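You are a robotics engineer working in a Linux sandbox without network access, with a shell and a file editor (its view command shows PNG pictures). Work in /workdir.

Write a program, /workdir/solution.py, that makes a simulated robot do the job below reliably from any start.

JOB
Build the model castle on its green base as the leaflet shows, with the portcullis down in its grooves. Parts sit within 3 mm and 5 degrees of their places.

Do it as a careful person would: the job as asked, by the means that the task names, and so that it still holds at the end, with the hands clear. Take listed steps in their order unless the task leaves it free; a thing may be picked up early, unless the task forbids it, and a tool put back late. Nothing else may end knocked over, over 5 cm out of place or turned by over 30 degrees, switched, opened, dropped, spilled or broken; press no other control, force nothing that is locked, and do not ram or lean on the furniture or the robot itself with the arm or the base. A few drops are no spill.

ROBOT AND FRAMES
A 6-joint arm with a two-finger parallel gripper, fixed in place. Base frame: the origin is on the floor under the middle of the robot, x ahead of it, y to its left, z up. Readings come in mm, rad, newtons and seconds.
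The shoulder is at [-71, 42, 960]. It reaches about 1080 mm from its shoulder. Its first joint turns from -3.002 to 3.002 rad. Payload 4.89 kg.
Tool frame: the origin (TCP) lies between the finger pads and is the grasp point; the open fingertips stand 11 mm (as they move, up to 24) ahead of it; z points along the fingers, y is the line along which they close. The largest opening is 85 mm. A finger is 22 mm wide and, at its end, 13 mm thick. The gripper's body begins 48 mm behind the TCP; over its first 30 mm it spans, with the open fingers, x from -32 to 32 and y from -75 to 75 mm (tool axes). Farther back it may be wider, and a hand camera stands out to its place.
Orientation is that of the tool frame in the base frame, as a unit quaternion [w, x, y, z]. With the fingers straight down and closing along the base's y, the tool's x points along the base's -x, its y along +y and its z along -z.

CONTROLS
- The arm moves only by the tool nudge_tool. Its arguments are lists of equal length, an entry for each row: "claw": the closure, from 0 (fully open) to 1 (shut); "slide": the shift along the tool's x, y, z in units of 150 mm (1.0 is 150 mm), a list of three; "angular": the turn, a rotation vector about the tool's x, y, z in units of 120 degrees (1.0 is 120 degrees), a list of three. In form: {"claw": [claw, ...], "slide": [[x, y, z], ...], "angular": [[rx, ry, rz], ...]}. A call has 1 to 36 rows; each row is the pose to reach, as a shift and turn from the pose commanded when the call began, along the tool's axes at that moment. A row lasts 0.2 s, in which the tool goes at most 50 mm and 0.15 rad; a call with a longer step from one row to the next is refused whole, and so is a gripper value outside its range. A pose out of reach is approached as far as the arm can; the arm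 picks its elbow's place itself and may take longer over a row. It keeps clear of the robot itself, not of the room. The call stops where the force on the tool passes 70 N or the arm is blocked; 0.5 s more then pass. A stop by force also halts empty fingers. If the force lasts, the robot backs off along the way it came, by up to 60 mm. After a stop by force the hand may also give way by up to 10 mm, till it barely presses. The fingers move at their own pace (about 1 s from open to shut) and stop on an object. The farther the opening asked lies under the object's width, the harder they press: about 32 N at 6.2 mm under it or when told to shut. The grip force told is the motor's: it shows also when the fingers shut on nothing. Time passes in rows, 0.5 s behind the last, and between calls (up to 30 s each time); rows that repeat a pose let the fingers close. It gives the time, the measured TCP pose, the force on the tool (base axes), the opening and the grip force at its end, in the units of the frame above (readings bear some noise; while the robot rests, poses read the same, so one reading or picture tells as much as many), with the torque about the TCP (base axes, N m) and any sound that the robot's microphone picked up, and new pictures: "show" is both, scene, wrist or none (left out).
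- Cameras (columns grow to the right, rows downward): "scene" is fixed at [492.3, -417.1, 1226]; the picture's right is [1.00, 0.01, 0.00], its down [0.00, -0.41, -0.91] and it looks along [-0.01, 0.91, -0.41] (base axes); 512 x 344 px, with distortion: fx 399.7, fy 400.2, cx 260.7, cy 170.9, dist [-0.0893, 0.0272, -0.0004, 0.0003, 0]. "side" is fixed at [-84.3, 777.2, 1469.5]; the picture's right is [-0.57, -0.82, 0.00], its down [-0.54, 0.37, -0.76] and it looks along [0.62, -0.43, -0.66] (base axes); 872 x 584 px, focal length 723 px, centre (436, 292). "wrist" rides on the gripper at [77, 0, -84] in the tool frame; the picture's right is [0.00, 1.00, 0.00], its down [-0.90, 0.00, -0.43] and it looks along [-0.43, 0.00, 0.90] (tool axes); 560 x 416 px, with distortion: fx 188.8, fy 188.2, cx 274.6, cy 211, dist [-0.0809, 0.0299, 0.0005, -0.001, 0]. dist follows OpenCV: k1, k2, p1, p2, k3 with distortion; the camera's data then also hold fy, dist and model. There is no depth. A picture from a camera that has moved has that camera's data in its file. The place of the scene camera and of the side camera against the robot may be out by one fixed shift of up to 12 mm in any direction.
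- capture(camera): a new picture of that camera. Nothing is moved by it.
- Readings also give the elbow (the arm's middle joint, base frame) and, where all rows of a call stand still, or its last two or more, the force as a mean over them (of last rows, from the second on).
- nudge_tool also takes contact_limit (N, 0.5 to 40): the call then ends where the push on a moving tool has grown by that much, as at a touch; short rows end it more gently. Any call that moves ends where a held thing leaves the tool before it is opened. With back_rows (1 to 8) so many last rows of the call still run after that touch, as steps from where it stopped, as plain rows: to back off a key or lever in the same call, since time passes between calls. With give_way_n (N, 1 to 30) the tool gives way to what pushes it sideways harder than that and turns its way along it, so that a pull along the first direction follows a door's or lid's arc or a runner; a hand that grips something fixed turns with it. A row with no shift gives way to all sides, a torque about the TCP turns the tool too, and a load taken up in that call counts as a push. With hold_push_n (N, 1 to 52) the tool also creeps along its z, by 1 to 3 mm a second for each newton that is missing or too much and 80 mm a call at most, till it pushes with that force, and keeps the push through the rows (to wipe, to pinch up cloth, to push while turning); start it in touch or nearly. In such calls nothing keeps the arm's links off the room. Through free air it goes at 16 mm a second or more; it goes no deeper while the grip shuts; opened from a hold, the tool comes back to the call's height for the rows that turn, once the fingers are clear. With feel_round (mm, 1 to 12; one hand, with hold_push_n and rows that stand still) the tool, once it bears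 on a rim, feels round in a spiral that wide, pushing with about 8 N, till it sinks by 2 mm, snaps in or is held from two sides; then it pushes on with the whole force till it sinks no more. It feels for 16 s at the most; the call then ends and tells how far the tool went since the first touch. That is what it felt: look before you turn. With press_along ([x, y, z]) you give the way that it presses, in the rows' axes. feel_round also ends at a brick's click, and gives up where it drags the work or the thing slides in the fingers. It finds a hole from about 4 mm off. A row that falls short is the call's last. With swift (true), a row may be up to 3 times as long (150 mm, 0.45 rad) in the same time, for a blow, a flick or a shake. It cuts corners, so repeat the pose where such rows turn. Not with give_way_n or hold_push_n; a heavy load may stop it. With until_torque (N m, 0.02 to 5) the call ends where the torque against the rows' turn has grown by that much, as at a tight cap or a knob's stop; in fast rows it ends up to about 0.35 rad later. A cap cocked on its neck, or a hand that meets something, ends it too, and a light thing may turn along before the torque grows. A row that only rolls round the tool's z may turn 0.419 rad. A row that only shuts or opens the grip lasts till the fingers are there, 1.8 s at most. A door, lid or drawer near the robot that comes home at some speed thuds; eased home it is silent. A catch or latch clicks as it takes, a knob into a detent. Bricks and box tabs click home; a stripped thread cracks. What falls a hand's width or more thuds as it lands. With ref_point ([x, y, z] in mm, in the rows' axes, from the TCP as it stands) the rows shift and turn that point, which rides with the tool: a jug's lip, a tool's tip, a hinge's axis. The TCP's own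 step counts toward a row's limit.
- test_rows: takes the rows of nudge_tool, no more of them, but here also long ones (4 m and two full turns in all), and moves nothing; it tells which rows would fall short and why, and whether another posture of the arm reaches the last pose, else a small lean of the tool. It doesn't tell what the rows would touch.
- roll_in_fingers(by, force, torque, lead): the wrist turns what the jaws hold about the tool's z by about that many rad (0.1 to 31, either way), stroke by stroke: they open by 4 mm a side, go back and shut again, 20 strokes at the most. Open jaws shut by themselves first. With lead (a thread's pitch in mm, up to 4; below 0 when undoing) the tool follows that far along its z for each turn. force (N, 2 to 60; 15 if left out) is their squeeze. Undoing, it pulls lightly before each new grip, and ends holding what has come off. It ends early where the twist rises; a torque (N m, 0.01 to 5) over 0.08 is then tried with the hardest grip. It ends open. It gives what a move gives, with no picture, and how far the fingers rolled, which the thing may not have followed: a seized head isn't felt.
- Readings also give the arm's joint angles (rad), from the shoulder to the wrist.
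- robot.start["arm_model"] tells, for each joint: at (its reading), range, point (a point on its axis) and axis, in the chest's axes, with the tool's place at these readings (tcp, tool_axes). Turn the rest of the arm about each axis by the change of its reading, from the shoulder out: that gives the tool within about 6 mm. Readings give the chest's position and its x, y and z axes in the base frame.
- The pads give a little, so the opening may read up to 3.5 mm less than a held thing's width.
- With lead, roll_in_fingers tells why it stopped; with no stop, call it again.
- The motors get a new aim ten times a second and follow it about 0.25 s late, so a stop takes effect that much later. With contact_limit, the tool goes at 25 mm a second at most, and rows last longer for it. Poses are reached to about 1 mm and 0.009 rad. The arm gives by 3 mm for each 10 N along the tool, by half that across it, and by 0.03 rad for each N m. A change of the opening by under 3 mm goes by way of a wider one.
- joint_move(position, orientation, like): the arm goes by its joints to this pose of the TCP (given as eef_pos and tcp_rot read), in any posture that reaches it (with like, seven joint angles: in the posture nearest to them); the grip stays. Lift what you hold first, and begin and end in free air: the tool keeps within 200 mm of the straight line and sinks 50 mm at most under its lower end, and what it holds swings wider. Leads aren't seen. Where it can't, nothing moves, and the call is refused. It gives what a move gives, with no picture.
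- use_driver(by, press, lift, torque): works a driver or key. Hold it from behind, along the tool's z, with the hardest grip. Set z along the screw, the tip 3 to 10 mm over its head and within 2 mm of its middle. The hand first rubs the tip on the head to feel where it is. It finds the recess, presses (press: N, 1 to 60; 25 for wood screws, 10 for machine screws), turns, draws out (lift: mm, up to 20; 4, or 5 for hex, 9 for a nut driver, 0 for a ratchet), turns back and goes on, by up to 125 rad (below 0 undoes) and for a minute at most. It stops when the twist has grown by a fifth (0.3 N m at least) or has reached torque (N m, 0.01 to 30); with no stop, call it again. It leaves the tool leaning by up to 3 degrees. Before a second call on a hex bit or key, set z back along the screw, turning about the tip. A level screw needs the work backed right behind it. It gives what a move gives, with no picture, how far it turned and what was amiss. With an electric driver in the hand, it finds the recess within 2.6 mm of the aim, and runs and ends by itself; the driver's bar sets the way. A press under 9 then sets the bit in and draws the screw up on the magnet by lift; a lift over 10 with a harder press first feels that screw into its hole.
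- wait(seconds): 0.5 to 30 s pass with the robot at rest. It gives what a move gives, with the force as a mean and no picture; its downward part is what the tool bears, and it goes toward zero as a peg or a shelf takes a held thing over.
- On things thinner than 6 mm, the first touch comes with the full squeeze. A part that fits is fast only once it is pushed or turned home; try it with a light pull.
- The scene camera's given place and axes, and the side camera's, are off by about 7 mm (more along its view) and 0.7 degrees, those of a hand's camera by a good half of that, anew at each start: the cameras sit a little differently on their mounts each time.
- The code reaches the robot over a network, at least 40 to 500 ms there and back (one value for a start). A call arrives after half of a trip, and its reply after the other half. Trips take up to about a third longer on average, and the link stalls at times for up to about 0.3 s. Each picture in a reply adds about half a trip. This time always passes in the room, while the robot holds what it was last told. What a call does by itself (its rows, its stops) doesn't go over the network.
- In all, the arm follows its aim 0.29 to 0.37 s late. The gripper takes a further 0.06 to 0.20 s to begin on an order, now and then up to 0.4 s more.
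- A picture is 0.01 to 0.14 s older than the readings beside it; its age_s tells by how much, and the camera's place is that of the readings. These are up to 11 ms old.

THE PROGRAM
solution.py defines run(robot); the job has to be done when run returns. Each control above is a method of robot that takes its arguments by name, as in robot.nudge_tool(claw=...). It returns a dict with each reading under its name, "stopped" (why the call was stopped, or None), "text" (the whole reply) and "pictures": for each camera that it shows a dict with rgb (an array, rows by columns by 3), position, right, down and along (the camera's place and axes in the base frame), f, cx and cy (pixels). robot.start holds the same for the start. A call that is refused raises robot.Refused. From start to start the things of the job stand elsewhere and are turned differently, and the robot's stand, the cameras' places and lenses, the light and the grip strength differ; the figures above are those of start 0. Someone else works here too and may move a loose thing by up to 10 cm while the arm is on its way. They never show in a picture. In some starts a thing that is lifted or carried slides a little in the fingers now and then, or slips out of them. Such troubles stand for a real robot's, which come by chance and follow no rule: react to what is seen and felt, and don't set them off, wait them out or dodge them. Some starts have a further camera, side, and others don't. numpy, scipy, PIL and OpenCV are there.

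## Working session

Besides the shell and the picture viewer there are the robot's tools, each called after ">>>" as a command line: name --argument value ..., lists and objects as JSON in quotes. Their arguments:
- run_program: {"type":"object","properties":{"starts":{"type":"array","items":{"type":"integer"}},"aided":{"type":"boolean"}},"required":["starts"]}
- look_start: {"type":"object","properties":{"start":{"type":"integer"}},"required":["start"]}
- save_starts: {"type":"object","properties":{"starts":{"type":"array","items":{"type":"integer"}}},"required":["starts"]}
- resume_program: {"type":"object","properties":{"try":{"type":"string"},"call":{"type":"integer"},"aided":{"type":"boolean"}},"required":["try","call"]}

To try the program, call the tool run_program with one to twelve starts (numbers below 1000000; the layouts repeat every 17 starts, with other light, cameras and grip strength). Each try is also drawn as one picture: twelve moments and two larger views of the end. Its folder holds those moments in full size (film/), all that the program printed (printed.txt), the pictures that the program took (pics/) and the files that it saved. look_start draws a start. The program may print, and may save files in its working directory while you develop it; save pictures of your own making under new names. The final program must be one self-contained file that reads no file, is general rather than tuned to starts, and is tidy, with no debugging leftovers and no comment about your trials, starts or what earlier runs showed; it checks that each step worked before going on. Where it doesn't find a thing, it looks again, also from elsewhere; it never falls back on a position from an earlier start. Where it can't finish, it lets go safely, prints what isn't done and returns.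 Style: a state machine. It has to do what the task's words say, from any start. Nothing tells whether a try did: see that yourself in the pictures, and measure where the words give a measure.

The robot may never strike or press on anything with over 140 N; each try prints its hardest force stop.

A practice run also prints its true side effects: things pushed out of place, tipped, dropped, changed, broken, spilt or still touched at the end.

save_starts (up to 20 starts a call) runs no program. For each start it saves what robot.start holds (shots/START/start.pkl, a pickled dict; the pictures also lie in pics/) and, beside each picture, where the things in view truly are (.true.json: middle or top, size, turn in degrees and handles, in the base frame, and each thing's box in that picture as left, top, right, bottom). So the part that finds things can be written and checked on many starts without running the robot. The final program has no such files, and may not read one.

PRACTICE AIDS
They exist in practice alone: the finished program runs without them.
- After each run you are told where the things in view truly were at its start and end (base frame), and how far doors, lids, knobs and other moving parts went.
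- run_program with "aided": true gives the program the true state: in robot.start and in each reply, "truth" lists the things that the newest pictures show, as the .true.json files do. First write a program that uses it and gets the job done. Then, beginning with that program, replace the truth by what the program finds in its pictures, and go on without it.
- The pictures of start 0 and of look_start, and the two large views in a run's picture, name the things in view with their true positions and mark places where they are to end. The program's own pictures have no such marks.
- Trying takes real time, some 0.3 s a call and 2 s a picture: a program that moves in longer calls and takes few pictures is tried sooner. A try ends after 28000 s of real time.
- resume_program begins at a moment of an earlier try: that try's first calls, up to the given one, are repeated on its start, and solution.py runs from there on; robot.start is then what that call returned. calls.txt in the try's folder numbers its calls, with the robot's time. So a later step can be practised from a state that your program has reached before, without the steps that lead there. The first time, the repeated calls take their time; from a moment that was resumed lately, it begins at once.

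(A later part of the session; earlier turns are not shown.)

```bash
cd /workdir/dev; cat src/40_arm* src/45_hand* src/50_base*
```

```text
# ---------------------------------------------------------------- the arm

FIRST_AXIS = np.array([60.0, 0.0, 960.0])  # where the arm's first two axes meet
WRIST_TO_TCP, WRIST_LINK, WRIST_ASIDE = 242.0, 100.0, 133.3
MAX_STRETCH, MAX_ROLL, MAX_LEAN, JOINT_RADIUS = 805.0, 2.92, 53 * DEG, 62.0
FULL_OPENING = 85.0


def downward(position, yaw, lean=(0, 0, 0)):
    """The tool's pose with its fingers down and its x axis along yaw, leaned by a rotation vector."""
    c, s = math.cos(yaw), math.sin(yaw)
    return pose(position, rotation(lean) @ np.array([[c, s, 0], [s, -c, 0], [0, 0, -1]]))


def yaw_and_lean(tool):
    axis = np.cross(-UP, tool[:3, 2])
    lean = unit(axis) * math.atan2(np.linalg.norm(axis), -tool[2, 2])
    ahead = rotation(-lean) @ tool[:3, 0]
    return math.atan2(ahead[1], ahead[0]), lean


def posture(tool):
    """The arm's stretch, the angles of its first and last joints, and its wrist's two bends."""
    wrist = tool[:3, 3] - WRIST_TO_TCP * tool[:3, 2] - FIRST_AXIS
    swing = math.atan2(wrist[1], wrist[0]) - math.asin(min(1.0, WRIST_ASIDE / math.hypot(*wrist[:2])))
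    outward = np.array([math.cos(swing), math.sin(swing), 0])
    link = unit(np.cross(tool[:3, 2], np.cross(UP, outward)))
    bend = wrist - WRIST_LINK * link
    roll = math.atan2(link @ tool[:3, 1], -link @ tool[:3, 0])
    return math.hypot(bend @ outward, bend[2]), swing, roll, FIRST_AXIS + np.array([wrist, bend])


def reachable(tool):
    stretch, _, roll, _ = posture(tool)
    return 250 < stretch < MAX_STRETCH and abs(roll) < MAX_ROLL


def within_reach(tool):
    """The pose, drawn in toward the robot till the arm reaches it."""
    while posture(tool)[0] > MAX_STRETCH - 5 and gap(tool, pose(FIRST_AXIS)) > 400:
        tool = shifted(tool, -4 * unit((tool[:3, 3] - FIRST_AXIS) * LEVEL))
    return tool


def between(start, end, stride=45.0):
    """Poses from start to end, a row apart; the hand turns the way that its last joint allows."""
    (yaw, lean), (end_yaw, end_lean) = yaw_and_lean(start), yaw_and_lean(end)
    (_, swing, roll, _), (_, end_swing, end_roll, _) = posture(start), posture(end)
    turn = (end_swing - end_roll) - (swing - roll)
    turn += wrap(end_yaw - yaw - turn)
    shift = end[:3, 3] - start[:3, 3]
    count = max(1, math.ceil(np.linalg.norm(shift) / stride), math.ceil(math.hypot(turn, *(end_lean - lean)) / 0.135))
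    return [downward(start[:3, 3] + shift * t, yaw + turn * t, lean + (end_lean - lean) * t)
            for t in np.arange(1, count + 1) / count]


def angle_between(p, q):
    return float(np.linalg.norm(rotation_vector(p[:3, :3].T @ q[:3, :3])))


def corner(before, here, after):
    """How far a pose lies off the line between its neighbours."""
    return float(np.linalg.norm(np.cross(here[:3, 3] - before[:3, 3], unit(after[:3, 3] - before[:3, 3]))))


def claw_for(opening):
    return float(np.clip(1 - opening / FULL_OPENING, 0, 1))


class Arm:
    """The arm and its gripper. Moves are reckoned from the measured pose, so errors don't add up."""

    def __init__(self, robot):
        self.robot, self.claw = robot, 0.0
        self.note(robot.start)

    def note(self, reply):
        w, x, y, z = reply["tcp_rot"]
        self.pose = pose(reply["eef_pos"], Rotation.from_quat([x, y, z, w]).as_matrix())
        self.force, self.opening, self.squeeze = np.array(reply["ft_force"]), reply["grip_width"], reply["grasp_force"]
        self.stopped, self.reply = reply["stopped"], reply

    def send(self, poses, **options):
        """One call that takes the tool through these poses; turns finer than the readings are left out."""
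        steps = [inverse(self.pose) @ p for p in poses]
        turns = np.array([rotation_vector(step[:3, :3]) for step in steps])
        turns *= np.abs(turns).max() > 0.22 * DEG
        self.note(self.robot.nudge_tool(claw=[self.claw] * len(steps), slide=[(s[:3, 3] / 150).tolist() for s in steps],
                                        angular=(turns / (120 * DEG)).tolist(), **{"show": "none", **options}))

    def move(self, *goals, stride=45.0, rest=0, **options):
        """Goes through the goals in straight lines, and returns whether nothing stopped it."""
        fine, poses = [self.pose], [self.pose]
        for goal in goals:
            fine += between(fine[-1], goal, stride)
        for here, ahead in zip(fine[1:], fine[2:] + [None]):
            if ahead is None or len(between(poses[-1], ahead, stride)) > 1 or corner(poses[-1], here, ahead) > 2:
                poses.append(here)
        poses = poses[1:] + poses[-1:] * rest
        while poses:
            count = next((i for i, p in enumerate(poses) if i == 34 or angle_between(self.pose, p) > 2.8), len(poses))
            if count < len(poses) and len(poses) - count <= rest:
                count -= 2
            self.send(poses[:count], **{**options, **({"show": "none"} if count < len(poses) else {})})
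            poses = poses[count:]
            if self.stopped:
                return False
        return True

    def miss(self, goal, point=(0, 0, 0)):
        """How far a point that rides with the tool still has to go."""
        return apply(goal, point) - apply(self.pose, point)

    def settle(self, goal, within=0.6, point=(0, 0, 0), tries=6, **options):
        """Creeps up on the goal, and returns whether nothing stopped it."""
        for _ in range(tries):
            miss, askew = self.miss(goal, point), angle_between(goal, self.pose) > 0.5 * DEG
            if np.linalg.norm(miss * [1, 1, 0.5]) < within and not askew:
                break
            if not self.move(shifted(goal, -0.1 * miss) if askew else shifted(self.pose, 0.9 * miss), **options):
                return False
        return True

    def set_opening(self, width):
        self.claw = claw_for(width)
        self.send([self.pose] * 2)


# ---------------------------------------------------------------- the hand and its camera

MAT_COLOUR = (-0.16, -0.19)


def tip_ahead(opening):
    """How far the fingertips stand ahead of the TCP."""
    return math.sqrt(57.5 ** 2 - (opening / 2 - 5.7) ** 2) - 33


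def hand_blocks(opening):
    """The hand as convex blocks, each a half width along the tool's x and a profile in its y and z."""
    face, tip = opening / 2, tip_ahead(opening)
    swing = 0.7 - math.asin((face - 5.7) / 57.5)
    y, z = 30.6 + 31.7 * math.cos(swing - 0.12), -83.5 + 31.7 * math.sin(swing - 0.12)
    finger = [(11, [(face, tip), (face + 13, tip), (face + 13, tip - 38), (face, tip - 38)]),
              (13.5, [(face + 5, tip - 22), (face + 14, tip - 22), (face + 31, tip - 46), (face + 31, tip - 57), (face + 2, tip - 50)]),
              (19.5, [(face + 2, tip - 39), (face + 14, tip - 41), (20, -80), (6, -76)]),
              (11, [(face + 20, tip - 51), (face + 31, tip - 47), (y + 7, z + 4), (y + 7, z - 7), (30, -90)])]
    palm = [(32, [(-24, -56), (24, -56), (43, -80), (43, -150), (-43, -150), (-43, -80)])]
    return [(half, np.array(profile) * [side, 1]) for half, profile in finger for side in (1, -1)] \
        + [(half, np.array(profile, float)) for half, profile in palm]


@lru_cache
def hand_skin(opening):
    """Points over the hand, its camera and the arm's last link, in the tool's frame."""
    points = [(x, y, z) for x in (-64, -50, 50, 68, 85, 102) for y in (-18, 0, 18) for z in (-72, -95, -118)]
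    points += [(50 * math.cos(a), 50 * math.sin(a), z) for a in np.arange(12) * math.pi / 6 for z in (-140, -175, -210)]
    for half, profile in hand_blocks(opening):
        rim = np.vstack([profile] + [along_line(a, b, 6)[0][:, :2] for a, b in
                                     zip(np.c_[profile, profile[:, 0] * 0], np.roll(np.c_[profile, profile[:, 0] * 0], 1, 0))])
        points += [(x, y, z) for x in np.linspace(-half, half, 5) for y, z in rim if z > -115]
    return np.array(points, float)


def bareness(tones, colours):
    """How surely each pixel shows a bare surface: smooth, and of one of these colours."""
    tones = blur(tones, 1.1)
    miss = np.full(tones.shape[:2], 9, np.float32)
    for colour in colours:
        miss = np.minimum(miss, np.hypot(tones[..., 1] - colour[0], 0.7 * (tones[..., 2] - colour[1])))
    ripple = np.sqrt(blur((tones[..., 0] - blur(tones[..., 0], 1.5)) ** 2, 1.5))
    return np.clip((0.13 - miss) / 0.05, 0, 1) * np.clip((0.03 - ripple) / 0.018, 0, 1)


class Camera:
    """The hand camera. Its mount is known roughly at first, and exactly once it is calibrated."""

    def __init__(self, arm):
        self.arm, self.white, self.bare = arm, np.zeros(3, np.float32), []
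        self.nominal = self.mount = inverse(arm.pose) @ View(arm.reply["pictures"]["wrist"]).pose

    def view(self, reply):
        """The hand camera's picture in a reply, with the hand masked out."""
        view = View(reply["pictures"]["wrist"])
        view.tool = pose(reply["eef_pos"], view.pose[:3, :3] @ self.nominal[:3, :3].T)
        view.pose = view.tool @ self.mount
        for half, profile in hand_blocks(reply["grip_width"]):
            profile = np.maximum(profile, [-99, -100])
            rim = np.vstack([profile + (np.roll(profile, 1, 0) - profile) * t for t in (0, 0.33, 0.67)])
            pixels = view.project(apply(view.tool, [(x, y, z) for x in (-half, 0, half) for y, z in rim]))
            cv2.fillConvexPoly(view.clear, cv2.convexHull(np.clip(pixels, -2000, 2000).astype(np.int32)), 0)
        view.tones -= self.white
        view.free = bareness(view.tones, self.bare)
        margin = 17 if self.mount is self.nominal else 7
        view.clear = cv2.erode(view.clear, np.ones((margin, margin), np.uint8))
        return view

    def learn_colours(self, views, base):
        """Takes the base's pegs as white, and the colour round the base as the table's."""
        def colour(points):
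            pixels = [view.project(apply(base.pose, points)) for view in views]
            return np.median(np.vstack([sample(v.tones, p)[v.shows(p)] for v, p in zip(views, pixels)]), axis=0)
        white = colour([(x + d, y, PLATE + 7) for x in (-85, 85) for y in (-60, 60) for d in (-2, 0, 2)])
        table = colour([(x, y, 0) for x in range(-200, 201, 8) for y in range(-90, 180, 8) if abs(x) > 140 or y > 115])
        self.white, self.bare = self.white + white, [(table - white)[1:], MAT_COLOUR]

    def look(self, *goals, **options):
        """Moves through the goals (or stays), and takes a picture at rest."""
        if not self.arm.move(*(goals or [self.arm.pose]), rest=2, show="wrist", **options):
            self.arm.move(self.arm.pose, rest=1, show="wrist")
        return self.view(self.arm.reply)


IN_HAND = np.array([1.0, 0.5, 0.15, 0.01, 0.025, 0.012])  # freedom of a held part, in the tool's axes
SLID_IN_HAND = np.array([8, 1, 8, 0.02, 0.25, 0.05])


def grain(view):
    """The picture's fine pattern, freed of light and shade."""
    fine = blur(view.tones[..., 0], 0.7) - blur(view.tones[..., 0], 2.0)
    return fine / np.sqrt(blur(fine ** 2, 4) + 1e-4)


class Load:
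    """A part in the fingers. It rides with the hand camera, so it looks the same for as long as it doesn't slide."""

    def __init__(self, arm, part, view):
        self.arm, self.shape, self.width, self.squeeze = arm, part.shape, arm.opening, arm.squeeze
        self.gripped = self.in_hand = inverse(view.tool) @ part.pose
        outline = np.zeros_like(view.clear)
        for solid in part.shape.solids:
            cv2.fillConvexPoly(outline, cv2.convexHull(np.round(view.project(apply(part.pose, solid.corners))).astype(np.int32)), 1)
        self.pixels = np.argwhere(cv2.erode(outline, np.ones((5, 5), np.uint8)) * view.clear > 0)[:, ::-1]
        self.grain = sample(grain(view), self.pixels)

    @property
    def part(self):
        return Thing(self.shape, self.arm.pose @ self.in_hand)

    @property
    def grip(self):
        return Grip(inverse(self.in_hand), self.width)

    @property
    def is_gone(self):
        return self.arm.opening < self.width - min(3.5, 0.6 * self.width)

    def looks_the_same(self, view):
        if len(self.pixels) < 250:
            return True
        shifts = np.arange(-12, 13)
        likeness = sample(grain(view), self.pixels + np.outer(shifts, [0, 1])[:, None])
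        likeness = unit(likeness - likeness.mean(1, keepdims=True)) @ unit(self.grain - self.grain.mean())
        log("  like", len(self.pixels), likeness[10:15].round(2), round(likeness[abs(shifts) > 1].max(), 2))
        return likeness[abs(shifts) < 2].max() > max(0.25, likeness[abs(shifts) > 1].max() - 0.05)

    def track(self, view, others):
        """Refits the part to the view, and returns whether it is still held as it was gripped."""
        part, frame = Thing(self.shape, view.tool @ self.gripped), view.tool[:3, :3]
        firm = self.arm.squeeze > 0.6 * self.squeeze and self.looks_the_same(view)
        if firm:
            agreement = fit(part, [view], others, IN_HAND, frame, NARROW)
        else:
            starts = [shifted(turned(part.pose, frame[:, 1] * turn, view.tool[:3, 3]), -UP * drop)
                      for drop in (0, 4, 8, 12, 16) for turn in (0, -0.15, 0.15)]
            agreement = best_fit(part, starts, [view], others, freedom=SLID_IN_HAND, frame=frame)
        self.in_hand = inverse(view.tool) @ part.pose
        log("  in hand" if firm else "  SLID", f"{agreement:.2f}", (self.in_hand - self.gripped)[:3, 3].round(1), (rotation_vector((self.in_hand @ inverse(self.gripped))[:3, :3]) / DEG).round(1), self.arm.squeeze)
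        return firm


# ---------------------------------------------------------------- finding the base, and calibrating on it

TABLE_GUESS = 740.0


def greenness(tones):
    return 0.25 * tones[..., 2] - 0.8 * tones[..., 1]


def find_base(views, around, span, step):
    """The pose at which the lawn's pattern best matches the views, and the match (1 is perfect)."""
    chart = Chart(upright(*around), (-span - 170,) * 2, (span + 170,) * 2, step)
    window = Chart(np.eye(4), (-170, -170), (170, 170), step)
    maps = [chart.flatten(view, view.tones, PLATE) for view in views]
    green = sum((greenness(tones) - np.median(greenness(view.tones))) * shown for (tones, shown), view in zip(maps, views))
    green = np.clip(green / (sum(shown for _, shown in maps) + 1e-3), 0.05, 0.4)
    best = (-1.0, None)
    for yaw in np.arange(-180, 180, 1.5 * step) * DEG:
        x, y, _ = (window.places(window.all_cells()) @ rotation(UP * yaw)).transpose(2, 0, 1)
        lawn = (abs(x) < 115) & (abs(y) < 90) & ((abs(x) > 85) | (abs(y) > 60)) & ((abs(x) > 16) | (y > 0))
        area = (abs(x) < 135) & (abs(y) < 110)
        pattern = ((lawn - lawn[area].mean()) * area).astype(np.float32)
        match, mean, square = (cv2.matchTemplate(image, kernel, cv2.TM_CCORR) for image, kernel in
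                               ((green, pattern / np.linalg.norm(pattern)), (green, np.float32(area)), (green ** 2, np.float32(area))))
        _, score, _, cell = cv2.minMaxLoc(match / np.sqrt(np.maximum(square - mean ** 2 / area.sum(), 0) + 1e-3 * area.sum()))
        best = max(best, (score, upright(*(chart.places(cell) + [170, 170, 0]), yaw)), key=lambda pair: pair[0])
    return best[1], best[0]


def texture(tones, shown, scale):
    """The pattern at one scale, freed of shadows; at coarse scales that of the lawn."""
    image = greenness(tones) if scale > 2.5 else tones[..., 0]
    image = blur(image * shown, scale) / (blur(shown, scale) + 1e-3) - blur(image * shown, 3 * scale) / (blur(shown, 3 * scale) + 1e-3)
    return image / np.sqrt(blur(image ** 2 * shown, 10) / (blur(shown, 10) + 1e-3) + 1e-5)


def calibrate(camera, views, base):
    """Adjusts the camera's mount and the base's height till the lawn and yard look the same in all views.

    Returns how alike they then look (1 is perfect).
    """
    likeness = 0.0
    for scale in (6, 6, 4, 4, 3, 3, 2, 2, 1.4, 1.4, 1, 1, 1):
        chart = Chart(base.pose, (-112, -87), (112, 87), 1.0)
        points = chart.places(chart.all_cells(), PLATE)
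        flat = clearance(BASE.table, apply(inverse(base.pose), points.reshape(-1, 3)) + 4 * UP) > 3.9
        flat = cv2.erode(np.float32(flat.reshape(points.shape[:2])), np.ones((5, 5), np.uint8))
        maps = [chart.flatten(view, view.tones, PLATE) for view in views]
        images = np.array([texture(tones, shown, scale) for tones, shown in maps])
        weights = np.array([cv2.erode(shown, np.ones((7, 7), np.uint8)) * flat for _, shown in maps])
        shares = weights / (weights.sum(0) + 1e-3)
        mean = (images * shares).sum(0)
        dy, dx = ((np.gradient(images, axis=axis) * shares).sum(0) for axis in (1, 2))
        rise = np.dstack([dx, dy, 0 * dx]) @ base.pose[:3, :3].T
        jacobian = []
        for view in views:
            ray = points - view.eye
            across = rise - UP * ((rise * ray).sum(-1) / ray[..., 2])[..., None]
            jacobian.append(np.dstack([across @ view.pose[:3, :3], np.cross(ray, across) @ view.pose[:3, :3] / 200, -across[..., 2]]))
        jacobian = np.array(jacobian)
        jacobian -= (jacobian * shares[..., None]).sum(0)
        rows = (jacobian * weights[..., None]).reshape(-1, 7)
        step = np.linalg.solve(rows.T @ rows + 20 / scale ** 2 * np.eye(7), rows.T @ (images - mean).ravel())
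        camera.mount = camera.mount @ pose(step[:3], rotation(step[3:6] / 200))
        base.pose = shifted(base.pose, UP * step[6])
        for view in views:
            view.pose = view.tool @ camera.mount
        likeness = float((mean ** 2 * weights).sum() / (images ** 2 * weights).sum())
    return likeness
```

```bash
cd /workdir/dev; cat src/55_find* src/60_scene*
```

```text
# ---------------------------------------------------------------- finding parts

# For each material: its chroma (with the pegs as white) and how far it may be from that.
COLOURS = {"pale": (0.02, 0.03, 0.13), "slate": (0.05, 0.06, 0.14), "stone": (0.10, 0.12, 0.18), "wood": (0.36, 0.42, 0.25),
           "dark": (0.45, 0.33, 0.25), "brown": (0.58, 0.26, 0.25), "red": (1.4, 0.25, 0.95), "blue": (-0.6, -0.7, 0.5),
           "gold": (0.2, 0.3, 1.5), "lawn": (-0.1, 0.6, 0.6)}


def faces_seen(thing, view, others):
    """The pixels of the thing's skin, and which of them the view shows."""
    points, normals = thing.skin, thing.shape.skin_normal @ thing.pose[:3, :3].T
    return view.project(points), ((unit(view.eye - points) * normals).sum(1) > 0.3) & in_sight(view, points + 0.5 * normals, [thing, *others])


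def colour_match(thing, views, others=()):
    """How much of the thing's visible surface has the colour it should, in warmer or cooler light; each material counts."""
    wanted = np.array([COLOURS[m] for m in thing.shape.skin_material])
    warmths = np.array([-0.2, -0.1, 0, 0.1])[:, None, None]
    seen, right = np.zeros(len(wanted)), np.zeros((len(warmths), len(wanted)))
    for view in views:
        pixels, shown = faces_seen(thing, view, others)
        chroma = np.mean([sample(view.tones, pixels + d) for d in product((-0.7, 0.7), repeat=2)], 0)[:, 1:]
        seen += shown
        right += shown * (np.linalg.norm(chroma - warmths - wanted[:, :2], axis=2) < wanted[:, 2])
    groups = [thing.shape.skin_material == m for m in set(thing.shape.skin_material)]
    return float(sum(right[:, g].sum(1) / math.sqrt(seen[g].sum() + 1) for g in groups).max()
                 / (sum(seen[g].sum() / math.sqrt(seen[g].sum() + 1) for g in groups) + 1))


def bare_share(thing, views, others=()):
    """How much of the thing's visible surface looks like bare table."""
    bare = [sample(view.free, pixels)[shown] for view in views for pixels, shown in [faces_seen(thing, view, others)]]
    return float(sum(part.sum() for part in bare) / (sum(map(len, bare)) + 15))


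def best_views(thing, views, count=5):
    """The nearest views that show most of the thing."""
    points = thing.skin[::7]
    shown = [view for view in views if view.shows(view.project(points)).mean() > 0.6]
    return sorted(shown, key=lambda view: np.linalg.norm(view.eye - thing.middle))[:count]


def template(shape, rest):
    """What a resting shape should leave on the charts: (kind of plane, height, points, values) for each."""
    points, ways, weights = shape.edges(apply(inverse(rest), (0.1, 0.2, 5000)))
    points, ways = apply(rest, points), ways @ rest[:3, :3].T
    weights = weights * np.hypot(ways[:, 0], ways[:, 1]) ** 2 * np.where(points[:, 2] < 1.5, 0.25, 1)
    heights = (np.round(points[:, 2] / 3) * 3).astype(int)
    levels = sorted(set(heights), key=lambda h: -weights[heights == h].sum())[:3]
    values = -weights * np.exp(2j * np.arctan2(ways[:, 1], ways[:, 0])) / weights[np.isin(heights, levels)].sum()
    terms = [(edge_plane, h, points[heights == h], values[heights == h]) for h in levels]
    span = np.arange(-shape.reach - 35, shape.reach + 35, 2.0)
    for height in (6, 6 * round(apply(rest, shape.corners)[:, 2].max() * 0.11)):
        grid = np.array([(x, y, height) for x in span for y in span])
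        distance = clearance(shape.hull, apply(inverse(rest), grid))
        inside, ring = distance < -0.5, (distance > 4) & (distance < 10)
        values = 0.2 * (inside / max(inside.sum(), 1) - ring / max(ring.sum(), 1))
        terms.append((filled_plane, height, grid[inside | ring], values[inside | ring]))
    return terms


class Scan:
    """Scores every place and turn of a shape against what several views show of the table."""

    def __init__(self, chart, views):
        self.chart, self.views, self.spectra = chart, views, {}
        self.size = tuple(next_fast_len(n + 40) for n in chart.size[::-1])

    def spectrum(self, kind, height):
        if (kind, height) not in self.spectra:
            plane = blur(kind(self.chart, self.views, height), 0.7)
            plane = plane if plane.ndim == 2 else plane[..., 0] + np.complex64(1j) * plane[..., 1]
            self.spectra[kind, height] = fft2(plane, self.size)
        return self.spectra[kind, height]

    def peaks(self, terms, yaws, count, allowed):
        """The poses at which a template scores best, with their scores."""
        best, best_yaw = np.zeros((2, *allowed.shape), np.float32)
        for yaw in yaws:
            product = 0
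            for kind, height, points, values in terms:
                cells = np.round(apply(upright(0, 0, 0, yaw), points)[:, :2] / self.chart.step).astype(int)
                kernel = np.zeros(self.size, np.complex64)
                np.add.at(kernel, (cells[:, 1], cells[:, 0]), values * np.exp(2j * yaw * (kind is edge_plane)))
                product = product + self.spectrum(kind, height) * fft2(kernel).conj()
            score = ifft2(product).real[:best.shape[0], :best.shape[1]] * allowed
            best_yaw[score > best] = yaw
            best = np.maximum(best, score)
        found = []
        for _ in range(count):
            _, score, _, cell = cv2.minMaxLoc(best)
            found.append((pose(self.chart.places(cell), self.chart.origin[:3, :3]) @ upright(0, 0, 0, best_yaw[cell[::-1]]), score))
            cv2.circle(best, cell, round(16 / self.chart.step), 0, -1)
        return found

    def leaflets(self):
        """The leaflets that stand behind the chart's middle, found by their lower right corners."""
        points = np.array([(x, y, 0.0) for x in range(-190, 30, 2) for y in range(-12, 26, 2)])
        x, y, _ = points.T
        zones = [(x < -2) & (y > 2), (x < -2) & (y < -2), (x > -25) & (x < -2) & (y > 2), (x > 6) & (y > 2)]
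        values = sum(sign * zone / zone.sum() for sign, zone in zip((0.6, -0.6, 0.4, -0.4), zones))
        allowed = self.chart.all_cells()[..., 1] > 0.5 * self.chart.size[1]
        peaks = self.peaks([(filled_plane, 0, points, values)], np.arange(-14, 15, 1.5) * DEG, 8, allowed)
        boards = [Thing(LEAFLET, place) for place, score in peaks if score > 0.45]
        agreement = {board: fit(board, self.views, widths=(4, 3, 2, 1)) for board in boards}
        for board in (board for board in boards if 0.5 < agreement[board] < 0.7):
            starts = [board.pose @ upright(x, 0, 0) for x in (0, -60, -40, -20, 20, 40, 60)]
            agreement[board] = best_fit(board, starts, self.views, widths=(4, 3, 2, 1))
        found = []
        for board in sorted(boards, key=agreement.get, reverse=True):
            log("leaflet", apply(inverse(self.chart.origin), board.pose[:3, 3]).round(), round(agreement[board], 2), quiet=True)
            if agreement[board] > 0.66 and all(gap(board.pose, other.pose) > 400 for other in found):
                found.append(board)
        return found

    def parts(self, shape, count, known, rests=(np.eye(4),)):
        """Up to count things of this shape, apart from the known things, in any of these resting poses."""
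        allowed = distance_to(relief(self.chart, known) > 1, self.chart) > 6
        guesses, merits, found = [], {}, []
        for rest in rests:
            period = shape.turn if tilt(rest) < 0.01 else 2 * math.pi
            yaws = np.linspace(0, period, max(1, round(period * shape.reach / 3.5)), endpoint=False)
            guesses += [(score, Thing(shape, place @ rest)) for place, score in self.peaks(template(shape, rest), yaws, 70, allowed)]
        for rank, (score, thing) in enumerate(sorted(guesses, key=lambda pair: -pair[0])):
            if score < 0.2 or (rank > count + 2 and sum(merits[one] > 0.97 for one in found) == count):
                break
            views = best_views(thing, self.views)
            if fit(thing, views, known) > 0.45 and colour_match(thing, views, known) > 0.4:
                merits[thing] = refit(thing, views, known) + 0.2 * colour_match(thing, views, known) + 0.2 * score
                found = []
                for one in sorted(merits, key=merits.get, reverse=True):
                    if merits[one] > 0.88 and len(found) < count and not any(overlap(one, other) for other in [*known, *found]):
                        found.append(one)
        log("  ", shape.name, [(round(merits[t], 2), t in found) for t in sorted(merits, key=merits.get, reverse=True)[:count + 2]], quiet=True)
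        return found


def refit(thing, views, others):
    """Fits a resting thing, also trying the poses that its rows of merlons could be mistaken for."""
    starts = [thing.pose]
    if thing.shape in (LONG_WALL, SHORT_WALL, LINTEL, PIER):
        starts += [thing.pose @ upright(x, 0, 0) for x in (-13, -6, 6, 13)]
    if thing.shape is PIER:
        starts += [thing.pose @ upright(x, 0, 0, math.pi) for x in (-8, 0, 8)]
    if thing.shape is BATTLEMENT:
        starts += [thing.pose @ upright(0, 0, 0, a * DEG) for a in (15, 30)]
    level = apply(thing.pose, thing.shape.corners)[:, 2].min()
    return best_fit(thing, [start for start in starts if abs(apply(start, thing.shape.corners)[:, 2].min() - level) < 1], views, others)


def overlap(thing, other):
    """Whether two things would have to reach into each other."""
    if np.linalg.norm(thing.middle - other.middle) > thing.shape.reach + other.shape.reach:
        return False
    return any(clearance(a.shape.hull, apply(inverse(a.pose) @ b.pose, b.shape.skin - 1.5 * b.shape.skin_normal)).min() < -1.4
               for a, b in ((thing, other), (other, thing)))


# ---------------------------------------------------------------- what is known of the table

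FINDING_ORDER = (CONE, SHORT_DRUM, TURRET, TALL_DRUM, KEEP, PORTCULLIS, BATTLEMENT, ROOF, LINTEL, LONG_WALL, PIER, SHORT_WALL)


class Scene:
    """The base with what is built on it, the loose parts, and everything that is to be left alone."""

    def __init__(self, base):
        self.base, self.slots = base, castle_plan()
        self.loose, self.fixed, self.holder = [], [], None
        self.chart = Chart(base.pose, (-520, -180), (400, 460), 2.0)
        self.table = base.pose[2, 3]
        self.clutter = np.zeros(self.chart.size[::-1], np.float32)  # heights of things that belong to no model
        self.table_top = np.zeros(self.chart.size[::-1], np.uint8)

    @property
    def built(self):
        return [slot.part for slot in self.slots if slot.part]

    @property
    def things(self):
        return [self.base, *self.built, *self.loose, *self.fixed]

    def place_of(self, slot):
        """Where a slot's part is to go, given the play of the parts that bear it."""
        play = [apply(under.part.pose, UP * under.shape.height) - apply(self.base.pose @ under.seat, UP * under.shape.height)
                for under in slot.on]
        return shifted(self.base.pose @ slot.seat, sum(play) / max(len(play), 1) * LEVEL)

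    def missing(self, shape):
        """How many parts of this shape are neither built in nor found."""
        return sum(slot.shape is shape and not slot.part for slot in self.slots) - sum(part.shape is shape for part in self.loose)

    def find_missing(self, scan, fallen=False):
        """Looks in the scan for all missing parts: standing, or also fallen."""
        for shape in FINDING_ORDER:
            if shape is PORTCULLIS and self.missing(shape):
                for both in scan.parts(PORTCULLIS_IN_HOLDER, 1, self.others(self.holder)):
                    self.fixed = [t for t in self.fixed if t is not self.holder]
                    self.holder = Thing(HOLDER, both.pose)
                    self.fixed.append(self.holder)
                    self.loose.append(Thing(PORTCULLIS, shifted(both.pose, UP * HOLDER_FLOOR)))
            if self.missing(shape) and (fallen or shape is not PORTCULLIS):
                rests = [resting(shape, rotation(np.array(turn) * DEG)) for turn in [(0, 0, 0)] + FALLS[shape] * fallen]
                self.loose += scan.parts(shape, self.missing(shape), self.things, rests)

    def forget_moved(self, views):
        """Drops the loose parts in whose places the views show bare table, and returns them."""
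        near = [part for part in self.loose if min(np.linalg.norm(view.eye - part.middle) for view in views) < 330]
        shares = {part: bare_share(part, best_views(part, views), self.others(part)) for part in near}
        log("  bare", [(p.shape.name, round(s, 2)) for p, s in shares.items() if s > 0.1], quiet=True)
        moved = [part for part in near if shares[part] > 0.4]
        self.loose = [part for part in self.loose if part not in moved]
        return moved

    def map_the_rest(self, views):
        """Maps the part of the table that the kit stands on, and the small things that no model explains."""
        outline = self.chart.cells(np.vstack([thing.corners for thing in [self.base, *self.loose]]))
        cv2.fillConvexPoly(self.table_top, cv2.convexHull(outline.astype(np.int32)), 1)
        solid = np.cumprod([carved_plane(self.chart, views, height) for height in range(3, 76, 9)], axis=0, dtype=np.uint8)
        known = distance_to(relief(self.chart, self.things) > 1, self.chart) < 9
        count, labels, boxes, _ = cv2.connectedComponentsWithStats(
            cv2.morphologyEx(solid[0] * ~known, cv2.MORPH_OPEN, np.ones((4, 4), np.uint8)))
        heights = cv2.dilate(solid.sum(0, dtype=np.float32) * 9, np.ones((3, 3), np.uint8))
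        self.clutter[:] = 0
        for label in range(1, count):
            blob = labels == label
            if boxes[label, cv2.CC_STAT_AREA] * self.chart.step ** 2 < 9000 and heights[blob].max() > 20:
                self.clutter[blob] = heights[blob]

    def heights(self, chart, without=None):
        """The height of the known things, and of the clutter, over each cell of a chart."""
        return (relief(chart, [thing for thing in self.things if thing is not without]),
                sample(self.clutter, self.chart.cells(chart.places(chart.all_cells()))))

    def chart_around(self, place, span, step):
        x, y, _ = apply(inverse(self.chart.origin), place)
        return Chart(self.chart.origin, (x - span, y - span), (x + span, y + span), step)

    def others(self, *things):
        return [thing for thing in self.things if thing not in things]

    def refit_castle(self, views, others=(), **options):
        """Fits the base, with all that is built on it, to the views; returns the agreement."""
        return fit(self.base, views, [*self.loose, *others], riders=self.built, **options)

    def move_castle(self, to):
        motion = to @ inverse(self.base.pose)
        for thing in [self.base, *self.built]:
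            thing.pose = motion @ thing.pose

    def error(self, slot):
        """How far (mm, rad) a slot's part is from its place."""
        off = inverse(self.base.pose @ slot.seat) @ slot.part.pose
        twist = wrap(heading(off), slot.shape.turn) if slot.shape.turn else 0
        return float(np.linalg.norm(apply(off, slot.shape.middle) - slot.shape.middle)), math.hypot(tilt(off), twist)
```

```bash
cd /workdir/dev; cat src/65_plan*
```

```text
# ---------------------------------------------------------------- choosing grips and ways

@dataclass
class Pinch:
    """Where an upright shape is held: its width and height there, and how far the fingertips reach past that."""
    width: float
    height: float
    depth: float
    offsets: tuple = (0,)
    yaws: tuple = (0,)


PINCHES = {KEEP: Pinch(42, 54, 14, (0, -12, 12)), TALL_DRUM: Pinch(40, 36, 14), SHORT_DRUM: Pinch(41, 21, 14),
           LONG_WALL: Pinch(14, 24, 13, (0, -20, 20, -45, 45)), SHORT_WALL: Pinch(14, 24, 13, (0, -15, 15, -30, 30)),
           PIER: Pinch(18, 36, 14, (0, -5, 5, -15, 15), (0, math.pi)), PORTCULLIS: Pinch(4, 38, 14),
           LINTEL: Pinch(24, 12, 9, (0, -15, 15, -30, 30)), BATTLEMENT: Pinch(45, 9, 6.3), CONE: Pinch(44, 9, 6.3),
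           ROOF: Pinch(48, 9, 6.3), TURRET: Pinch(22, 17, 12)}
LEANS = np.array([0, -8, 8, -16, 16, -24, 24, -32, 32, -40, 40]) * DEG


@dataclass
class Grip:
    """The tool's pose in a part's frame, and the part's width between the fingers."""
    tool: np.ndarray
    width: float
    cost: float = 0.0


def grips(shape):
    """The ways to hold an upright shape. A leaning hand holds it nearer the pads' low edge, to clear the table."""
    pinch = PINCHES[shape]
    for yaw, offset, lean, shorter in product(pinch.yaws, pinch.offsets, LEANS, (0, 5) if pinch.depth > 10 else (0,)):
        for aside in (0, 5):
            depth = min(pinch.depth - shorter, (pinch.height - 2.5 - (11 - aside) * abs(math.sin(lean))) / math.cos(lean))
            if depth > 3.8:
                contact = downward((offset, 0, pinch.height), yaw) @ pose(axes=rotation([0, lean, 0]))
                yield Grip(contact @ pose((math.copysign(aside, lean), 0, depth - tip_ahead(pinch.width))), pinch.width,
                           4 * abs(lean) + abs(offset) / 30 + aside / 5 + shorter / 5)
                break


def quarter_turns(shape, axes):
    """The quarter turns of a resting shape about its level axes that the fingers can span: axis, angle, new axes."""
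    return [(axis, angle, rotation(axes[:, axis] * angle) @ axes) for axis in range(3) for angle in (-math.pi / 2, math.pi / 2)
            if abs(axes[2, axis]) < 0.1 and np.ptp(shape.corners[:, axis]) < FULL_OPENING - 4]


def turns_to_stand(shape, axes, limit=2):
    """How many quarter turns set a resting shape on its foot, or so nearly that it settles there."""
    if axes[2, 2] > 0.8:
        return 0
    return 1 + min((turns_to_stand(shape, new, limit - 1) for _, _, new in quarter_turns(shape, axes) if limit), default=math.inf)


def turning_grips(shape, axes, axis, angle):
    """The ways to hold a resting shape across one of its axes, aslant, so that the hand can turn it by the angle."""
    rests = [resting(shape, axes), resting(shape, rotation(axes[:, axis] * angle) @ axes)]
    low, high = shape.corners[:, axis].min(), shape.corners[:, axis].max()
    faces = [shape.skin[abs(shape.skin[:, axis] - end) < 1.5] for end in (low, high)]
    width, across = high - low, np.eye(3)[axis]
    hand = hand_skin(min(FULL_OPENING, round(width + 9)))
    tips = np.array(list(product(np.arange(-shape.reach, shape.reach, 2.0), repeat=2)))
    for side, bias in product((-1, 1), np.array([-7, 0, 7]) * DEG):
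        ahead = rotation(across * (bias - angle / 2)) @ -axes[2]
        frame = pose(shape.middle + across * ((low + high) / 2 - shape.middle[axis]),
                     np.c_[np.cross(side * across, ahead), side * across, ahead])
        on_pad = [((abs(off[..., 0]) < 9.5) & (abs(off[..., 1] + 17) < 14)).sum(1) / min(len(face), 14)
                  for face in faces for off in [apply(inverse(frame), face)[:, ::2] - tips[:, None]]]
        cover = np.minimum(np.minimum(*on_pad), 1)
        costs = 4 * (1 - cover) + np.linalg.norm(tips - [0, 10], axis=1) / 25
        for i in sorted(np.flatnonzero(cover > 0.25), key=costs.__getitem__):
            tool = frame @ pose((tips[i, 0], 0, tips[i, 1] - tip_ahead(width)))
            points = apply(tool, hand)
            if min(apply(rest, points)[:, 2].min() for rest in rests) > 1.8 and clearance(shape.hull, points).min() > 1:
                yield Grip(tool, width, costs[i] + 8 * abs(bias))
                break


def symmetries(shape):
    period = shape.turn or 15 * DEG
    return [upright(0, 0, 0, period * k) for k in range(round(2 * math.pi / period))]


class Room:
    """How much level room there is round points near a place: to the known things, and to the clutter."""
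    LEVELS = np.r_[0:140:4, 140:281:20]

    def __init__(self, scene, place, without=None):
        self.chart, self.table = scene.chart_around(place, 270, 1.5), scene.table
        self.fields = np.array([[distance_to(heights > level, self.chart) for level in self.LEVELS]
                                for heights in scene.heights(self.chart, without)], np.float16)

    def around(self, points):
        x, y = np.clip(np.round(self.chart.cells(points)), 0, self.chart.size[0] - 1).astype(int).T
        level = np.searchsorted(self.LEVELS, points[:, 2] - self.table - 1.5) - 1
        return np.where(level < 0, 0, self.fields[:, np.maximum(level, 0), y, x]).min(1).astype(float)

    def stance(self, tool, width, via=(0, 0, 0)):
        """How good the tool's pose is for closing or opening the fingers on a part of this width."""
        stretch, _, roll, joints = posture(tool)
        if not (reachable(tool) and reachable(shifted(tool, UP * 70)) and -tool[2, 2] > math.cos(MAX_LEAN)) \
                or self.around(joints - UP * JOINT_RADIUS)[0] < JOINT_RADIUS:
            return NO_STANCE
        best = NO_STANCE
        strain = 0.3 * (roll / 2) ** 2 + 2 * (abs(roll) > 2.7) + max(0, stretch - 785) / 12
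        for margin in (11, 7.5, 4.5, 2.5):
            opening = min(FULL_OPENING, round(width + 2 * margin))
            known, clutter = self.around(apply(tool, hand_skin(opening)))
            if np.any(via):
                known = min(known, self.around(apply(shifted(tool, via), hand_skin(round(width))))[0])
            cost = strain + 22 / min(margin, known + 0.01) + 10 / max(min(clutter, 15), 2)
            if known > 1.4 and cost < best.cost:
                best = Stance(tool, opening, cost)
            if min(known, clutter) > margin:
                break
        return best

    def best_stance(self, place, shape, grip, via=(0, 0, 0)):
        """The best stance for this grip on a shape at a place, among the turns that leave the shape as it is."""
        return min((self.stance(place @ turn @ grip.tool, grip.width, via) for turn in symmetries(shape)), key=cost_of)


@dataclass
class Stance:
    """A pose of the tool at a part, with the opening at which it comes and goes."""
    tool: np.ndarray
    opening: float
    cost: float


NO_STANCE = Stance(np.eye(4), 0, math.inf)
cost_of = attrgetter("cost")


@dataclass
class Errand:
    """A part to fetch, and how. With a rest, it is first to be set down again, resting so."""
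    part: Thing
    pick: Stance
    width: float
    cost: float
    rest: np.ndarray = None


DETOUR = 18.0  # the cost of setting a part down and gripping it anew


def plan_errand(scene, parts, slot):
    """The best way to take one of the parts: straight to the slot, or else to a better place and pose on the table."""
    place, shape = scene.place_of(slot), slot.shape
    room, via = Room(scene, place[:3, 3]), scene.base.pose[:3, :3] @ slot.via
    place_costs = [room.best_stance(place, shape, grip, via).cost for grip in grips(shape)]
    detour = min(place_costs) + DETOUR
    errands = [Errand(parts[0], NO_STANCE, 0, math.inf)]
    for part in parts:
        room, axes = Room(scene, part.middle, without=part), part.pose[:3, :3]
        for grip, cost in zip(grips(shape), place_costs) if turns_to_stand(shape, axes) == 0 else ():
            pick = room.best_stance(part.pose, shape, grip)
            errands.append(Errand(part, pick, grip.width, grip.cost + pick.cost + min(cost, detour), np.eye(4) if cost > detour else None))
        for axis, angle, new in quarter_turns(shape, axes):
            turns = turns_to_stand(shape, new, 1)
            for grip in turning_grips(shape, axes, axis, angle) if turns < turns_to_stand(shape, axes) else ():
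                pick = room.stance(part.pose @ grip.tool, grip.width)
                errands.append(Errand(part, pick, grip.width, grip.cost + pick.cost + detour + DETOUR * turns, resting(shape, new)))
    return min(errands, key=cost_of)


def free_spots(scene, part, count):
    """The roomiest spots on the table that are near a part and well within reach."""
    places = scene.chart.places(scene.chart.all_cells())
    room = distance_to((np.maximum(*scene.heights(scene.chart)) > 1) | (scene.table_top == 0), scene.chart)
    merit = np.minimum(room, part.shape.reach + 35) - 0.05 * np.linalg.norm(places - part.middle, axis=2) \
        - 0.3 * np.maximum(np.linalg.norm((places - FIRST_AXIS) * LEVEL, axis=2) - 680, 0) - 999 * (room < 12)
    for _ in range(count):
        cell = cv2.minMaxLoc(merit)[3]
        yield scene.chart.places(cell)
        cv2.circle(merit, cell, 25, -999, -1)


def plan_set_down(scene, load, rest, urgent):
    """The stance for putting the held part down, resting so: on a free spot, or right below if that is urgent and can be."""
    part, grip = load.part, load.grip
    if part.shape is PORTCULLIS and scene.holder:
        place = shifted(scene.holder.pose, UP * HOLDER_FLOOR)
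        return Room(scene, place[:3, 3]).best_stance(place, PORTCULLIS, grip)
    below = np.r_[part.middle[:2], scene.table]
    spots = [below] if urgent and sample(scene.table_top, scene.chart.cells(below)) else []
    stances = [NO_STANCE]
    for spot in [*spots, *free_spots(scene, part, 4)]:
        room = Room(scene, spot)
        for turn in np.arange(-180, 180, 15) * DEG:
            place = upright(*spot, heading(part.pose @ inverse(rest)) + turn) @ rest
            stance, free = room.stance(place @ grip.tool, grip.width), room.around(apply(place, part.shape.skin) + 3 * UP).min()
            if free > 2.5:
                effort = np.linalg.norm(spot - below) + 60 * abs(turn)
                stances.append(Stance(stance.tool, stance.opening, stance.cost + 60 / min(free, 30) + effort * (0.2 if urgent else 0.003)))
    return min(stances, key=cost_of)


def plan_way(scene, start, goal, body, floor, margin):
    """Poses over everything from above start to above goal, for the points of body (in the tool's frame).

    The body stays floor over the table and margin over things. The way bends round the leaflets where that keeps it lower.
    """
    heights = cv2.dilate(np.maximum(*scene.heights(scene.chart)), cv2.getStructuringElement(cv2.MORPH_ELLIPSE, (15, 15)))
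    heights = np.maximum(heights + margin, floor) + scene.table
    ways = []
    for end, back in product((start, goal), (0, 90, 180)):
        bend = shifted(end, -back * scene.chart.origin[:3, 1])
        poses = [start, *between(start, bend, 14), *between(bend, goal, 14)] if back else [start, *between(start, goal, 14)]
        needs = np.array([p[2, 3] + max(0, (sample(heights, scene.chart.cells(points)) - points[:, 2]).max())
                          for p in poses for points in [apply(p, body)]])
        needs = np.minimum(np.maximum.accumulate(needs), np.maximum.accumulate(needs[::-1])[::-1])
        along = np.r_[0, np.cumsum([gap(p, q) + 60 * angle_between(p, q) for p, q in zip(poses, poses[1:])])]
        levels = (needs - 0.6 * np.abs(along[:, None] - along)).max(1)
        poses = [shifted(p, UP * (level - p[2, 3])) for p, level in zip(poses, levels)]
        drawn_in = max(gap(p, within_reach(p)) for p in poses)
        ways.append((levels.max() + 0.25 * along[-1] + 8 * drawn_in + 1000 * (not all(reachable(within_reach(p)) for p in poses)), poses))
    return [within_reach(p) for p in min(ways, key=lambda way: way[0])[1]]
```

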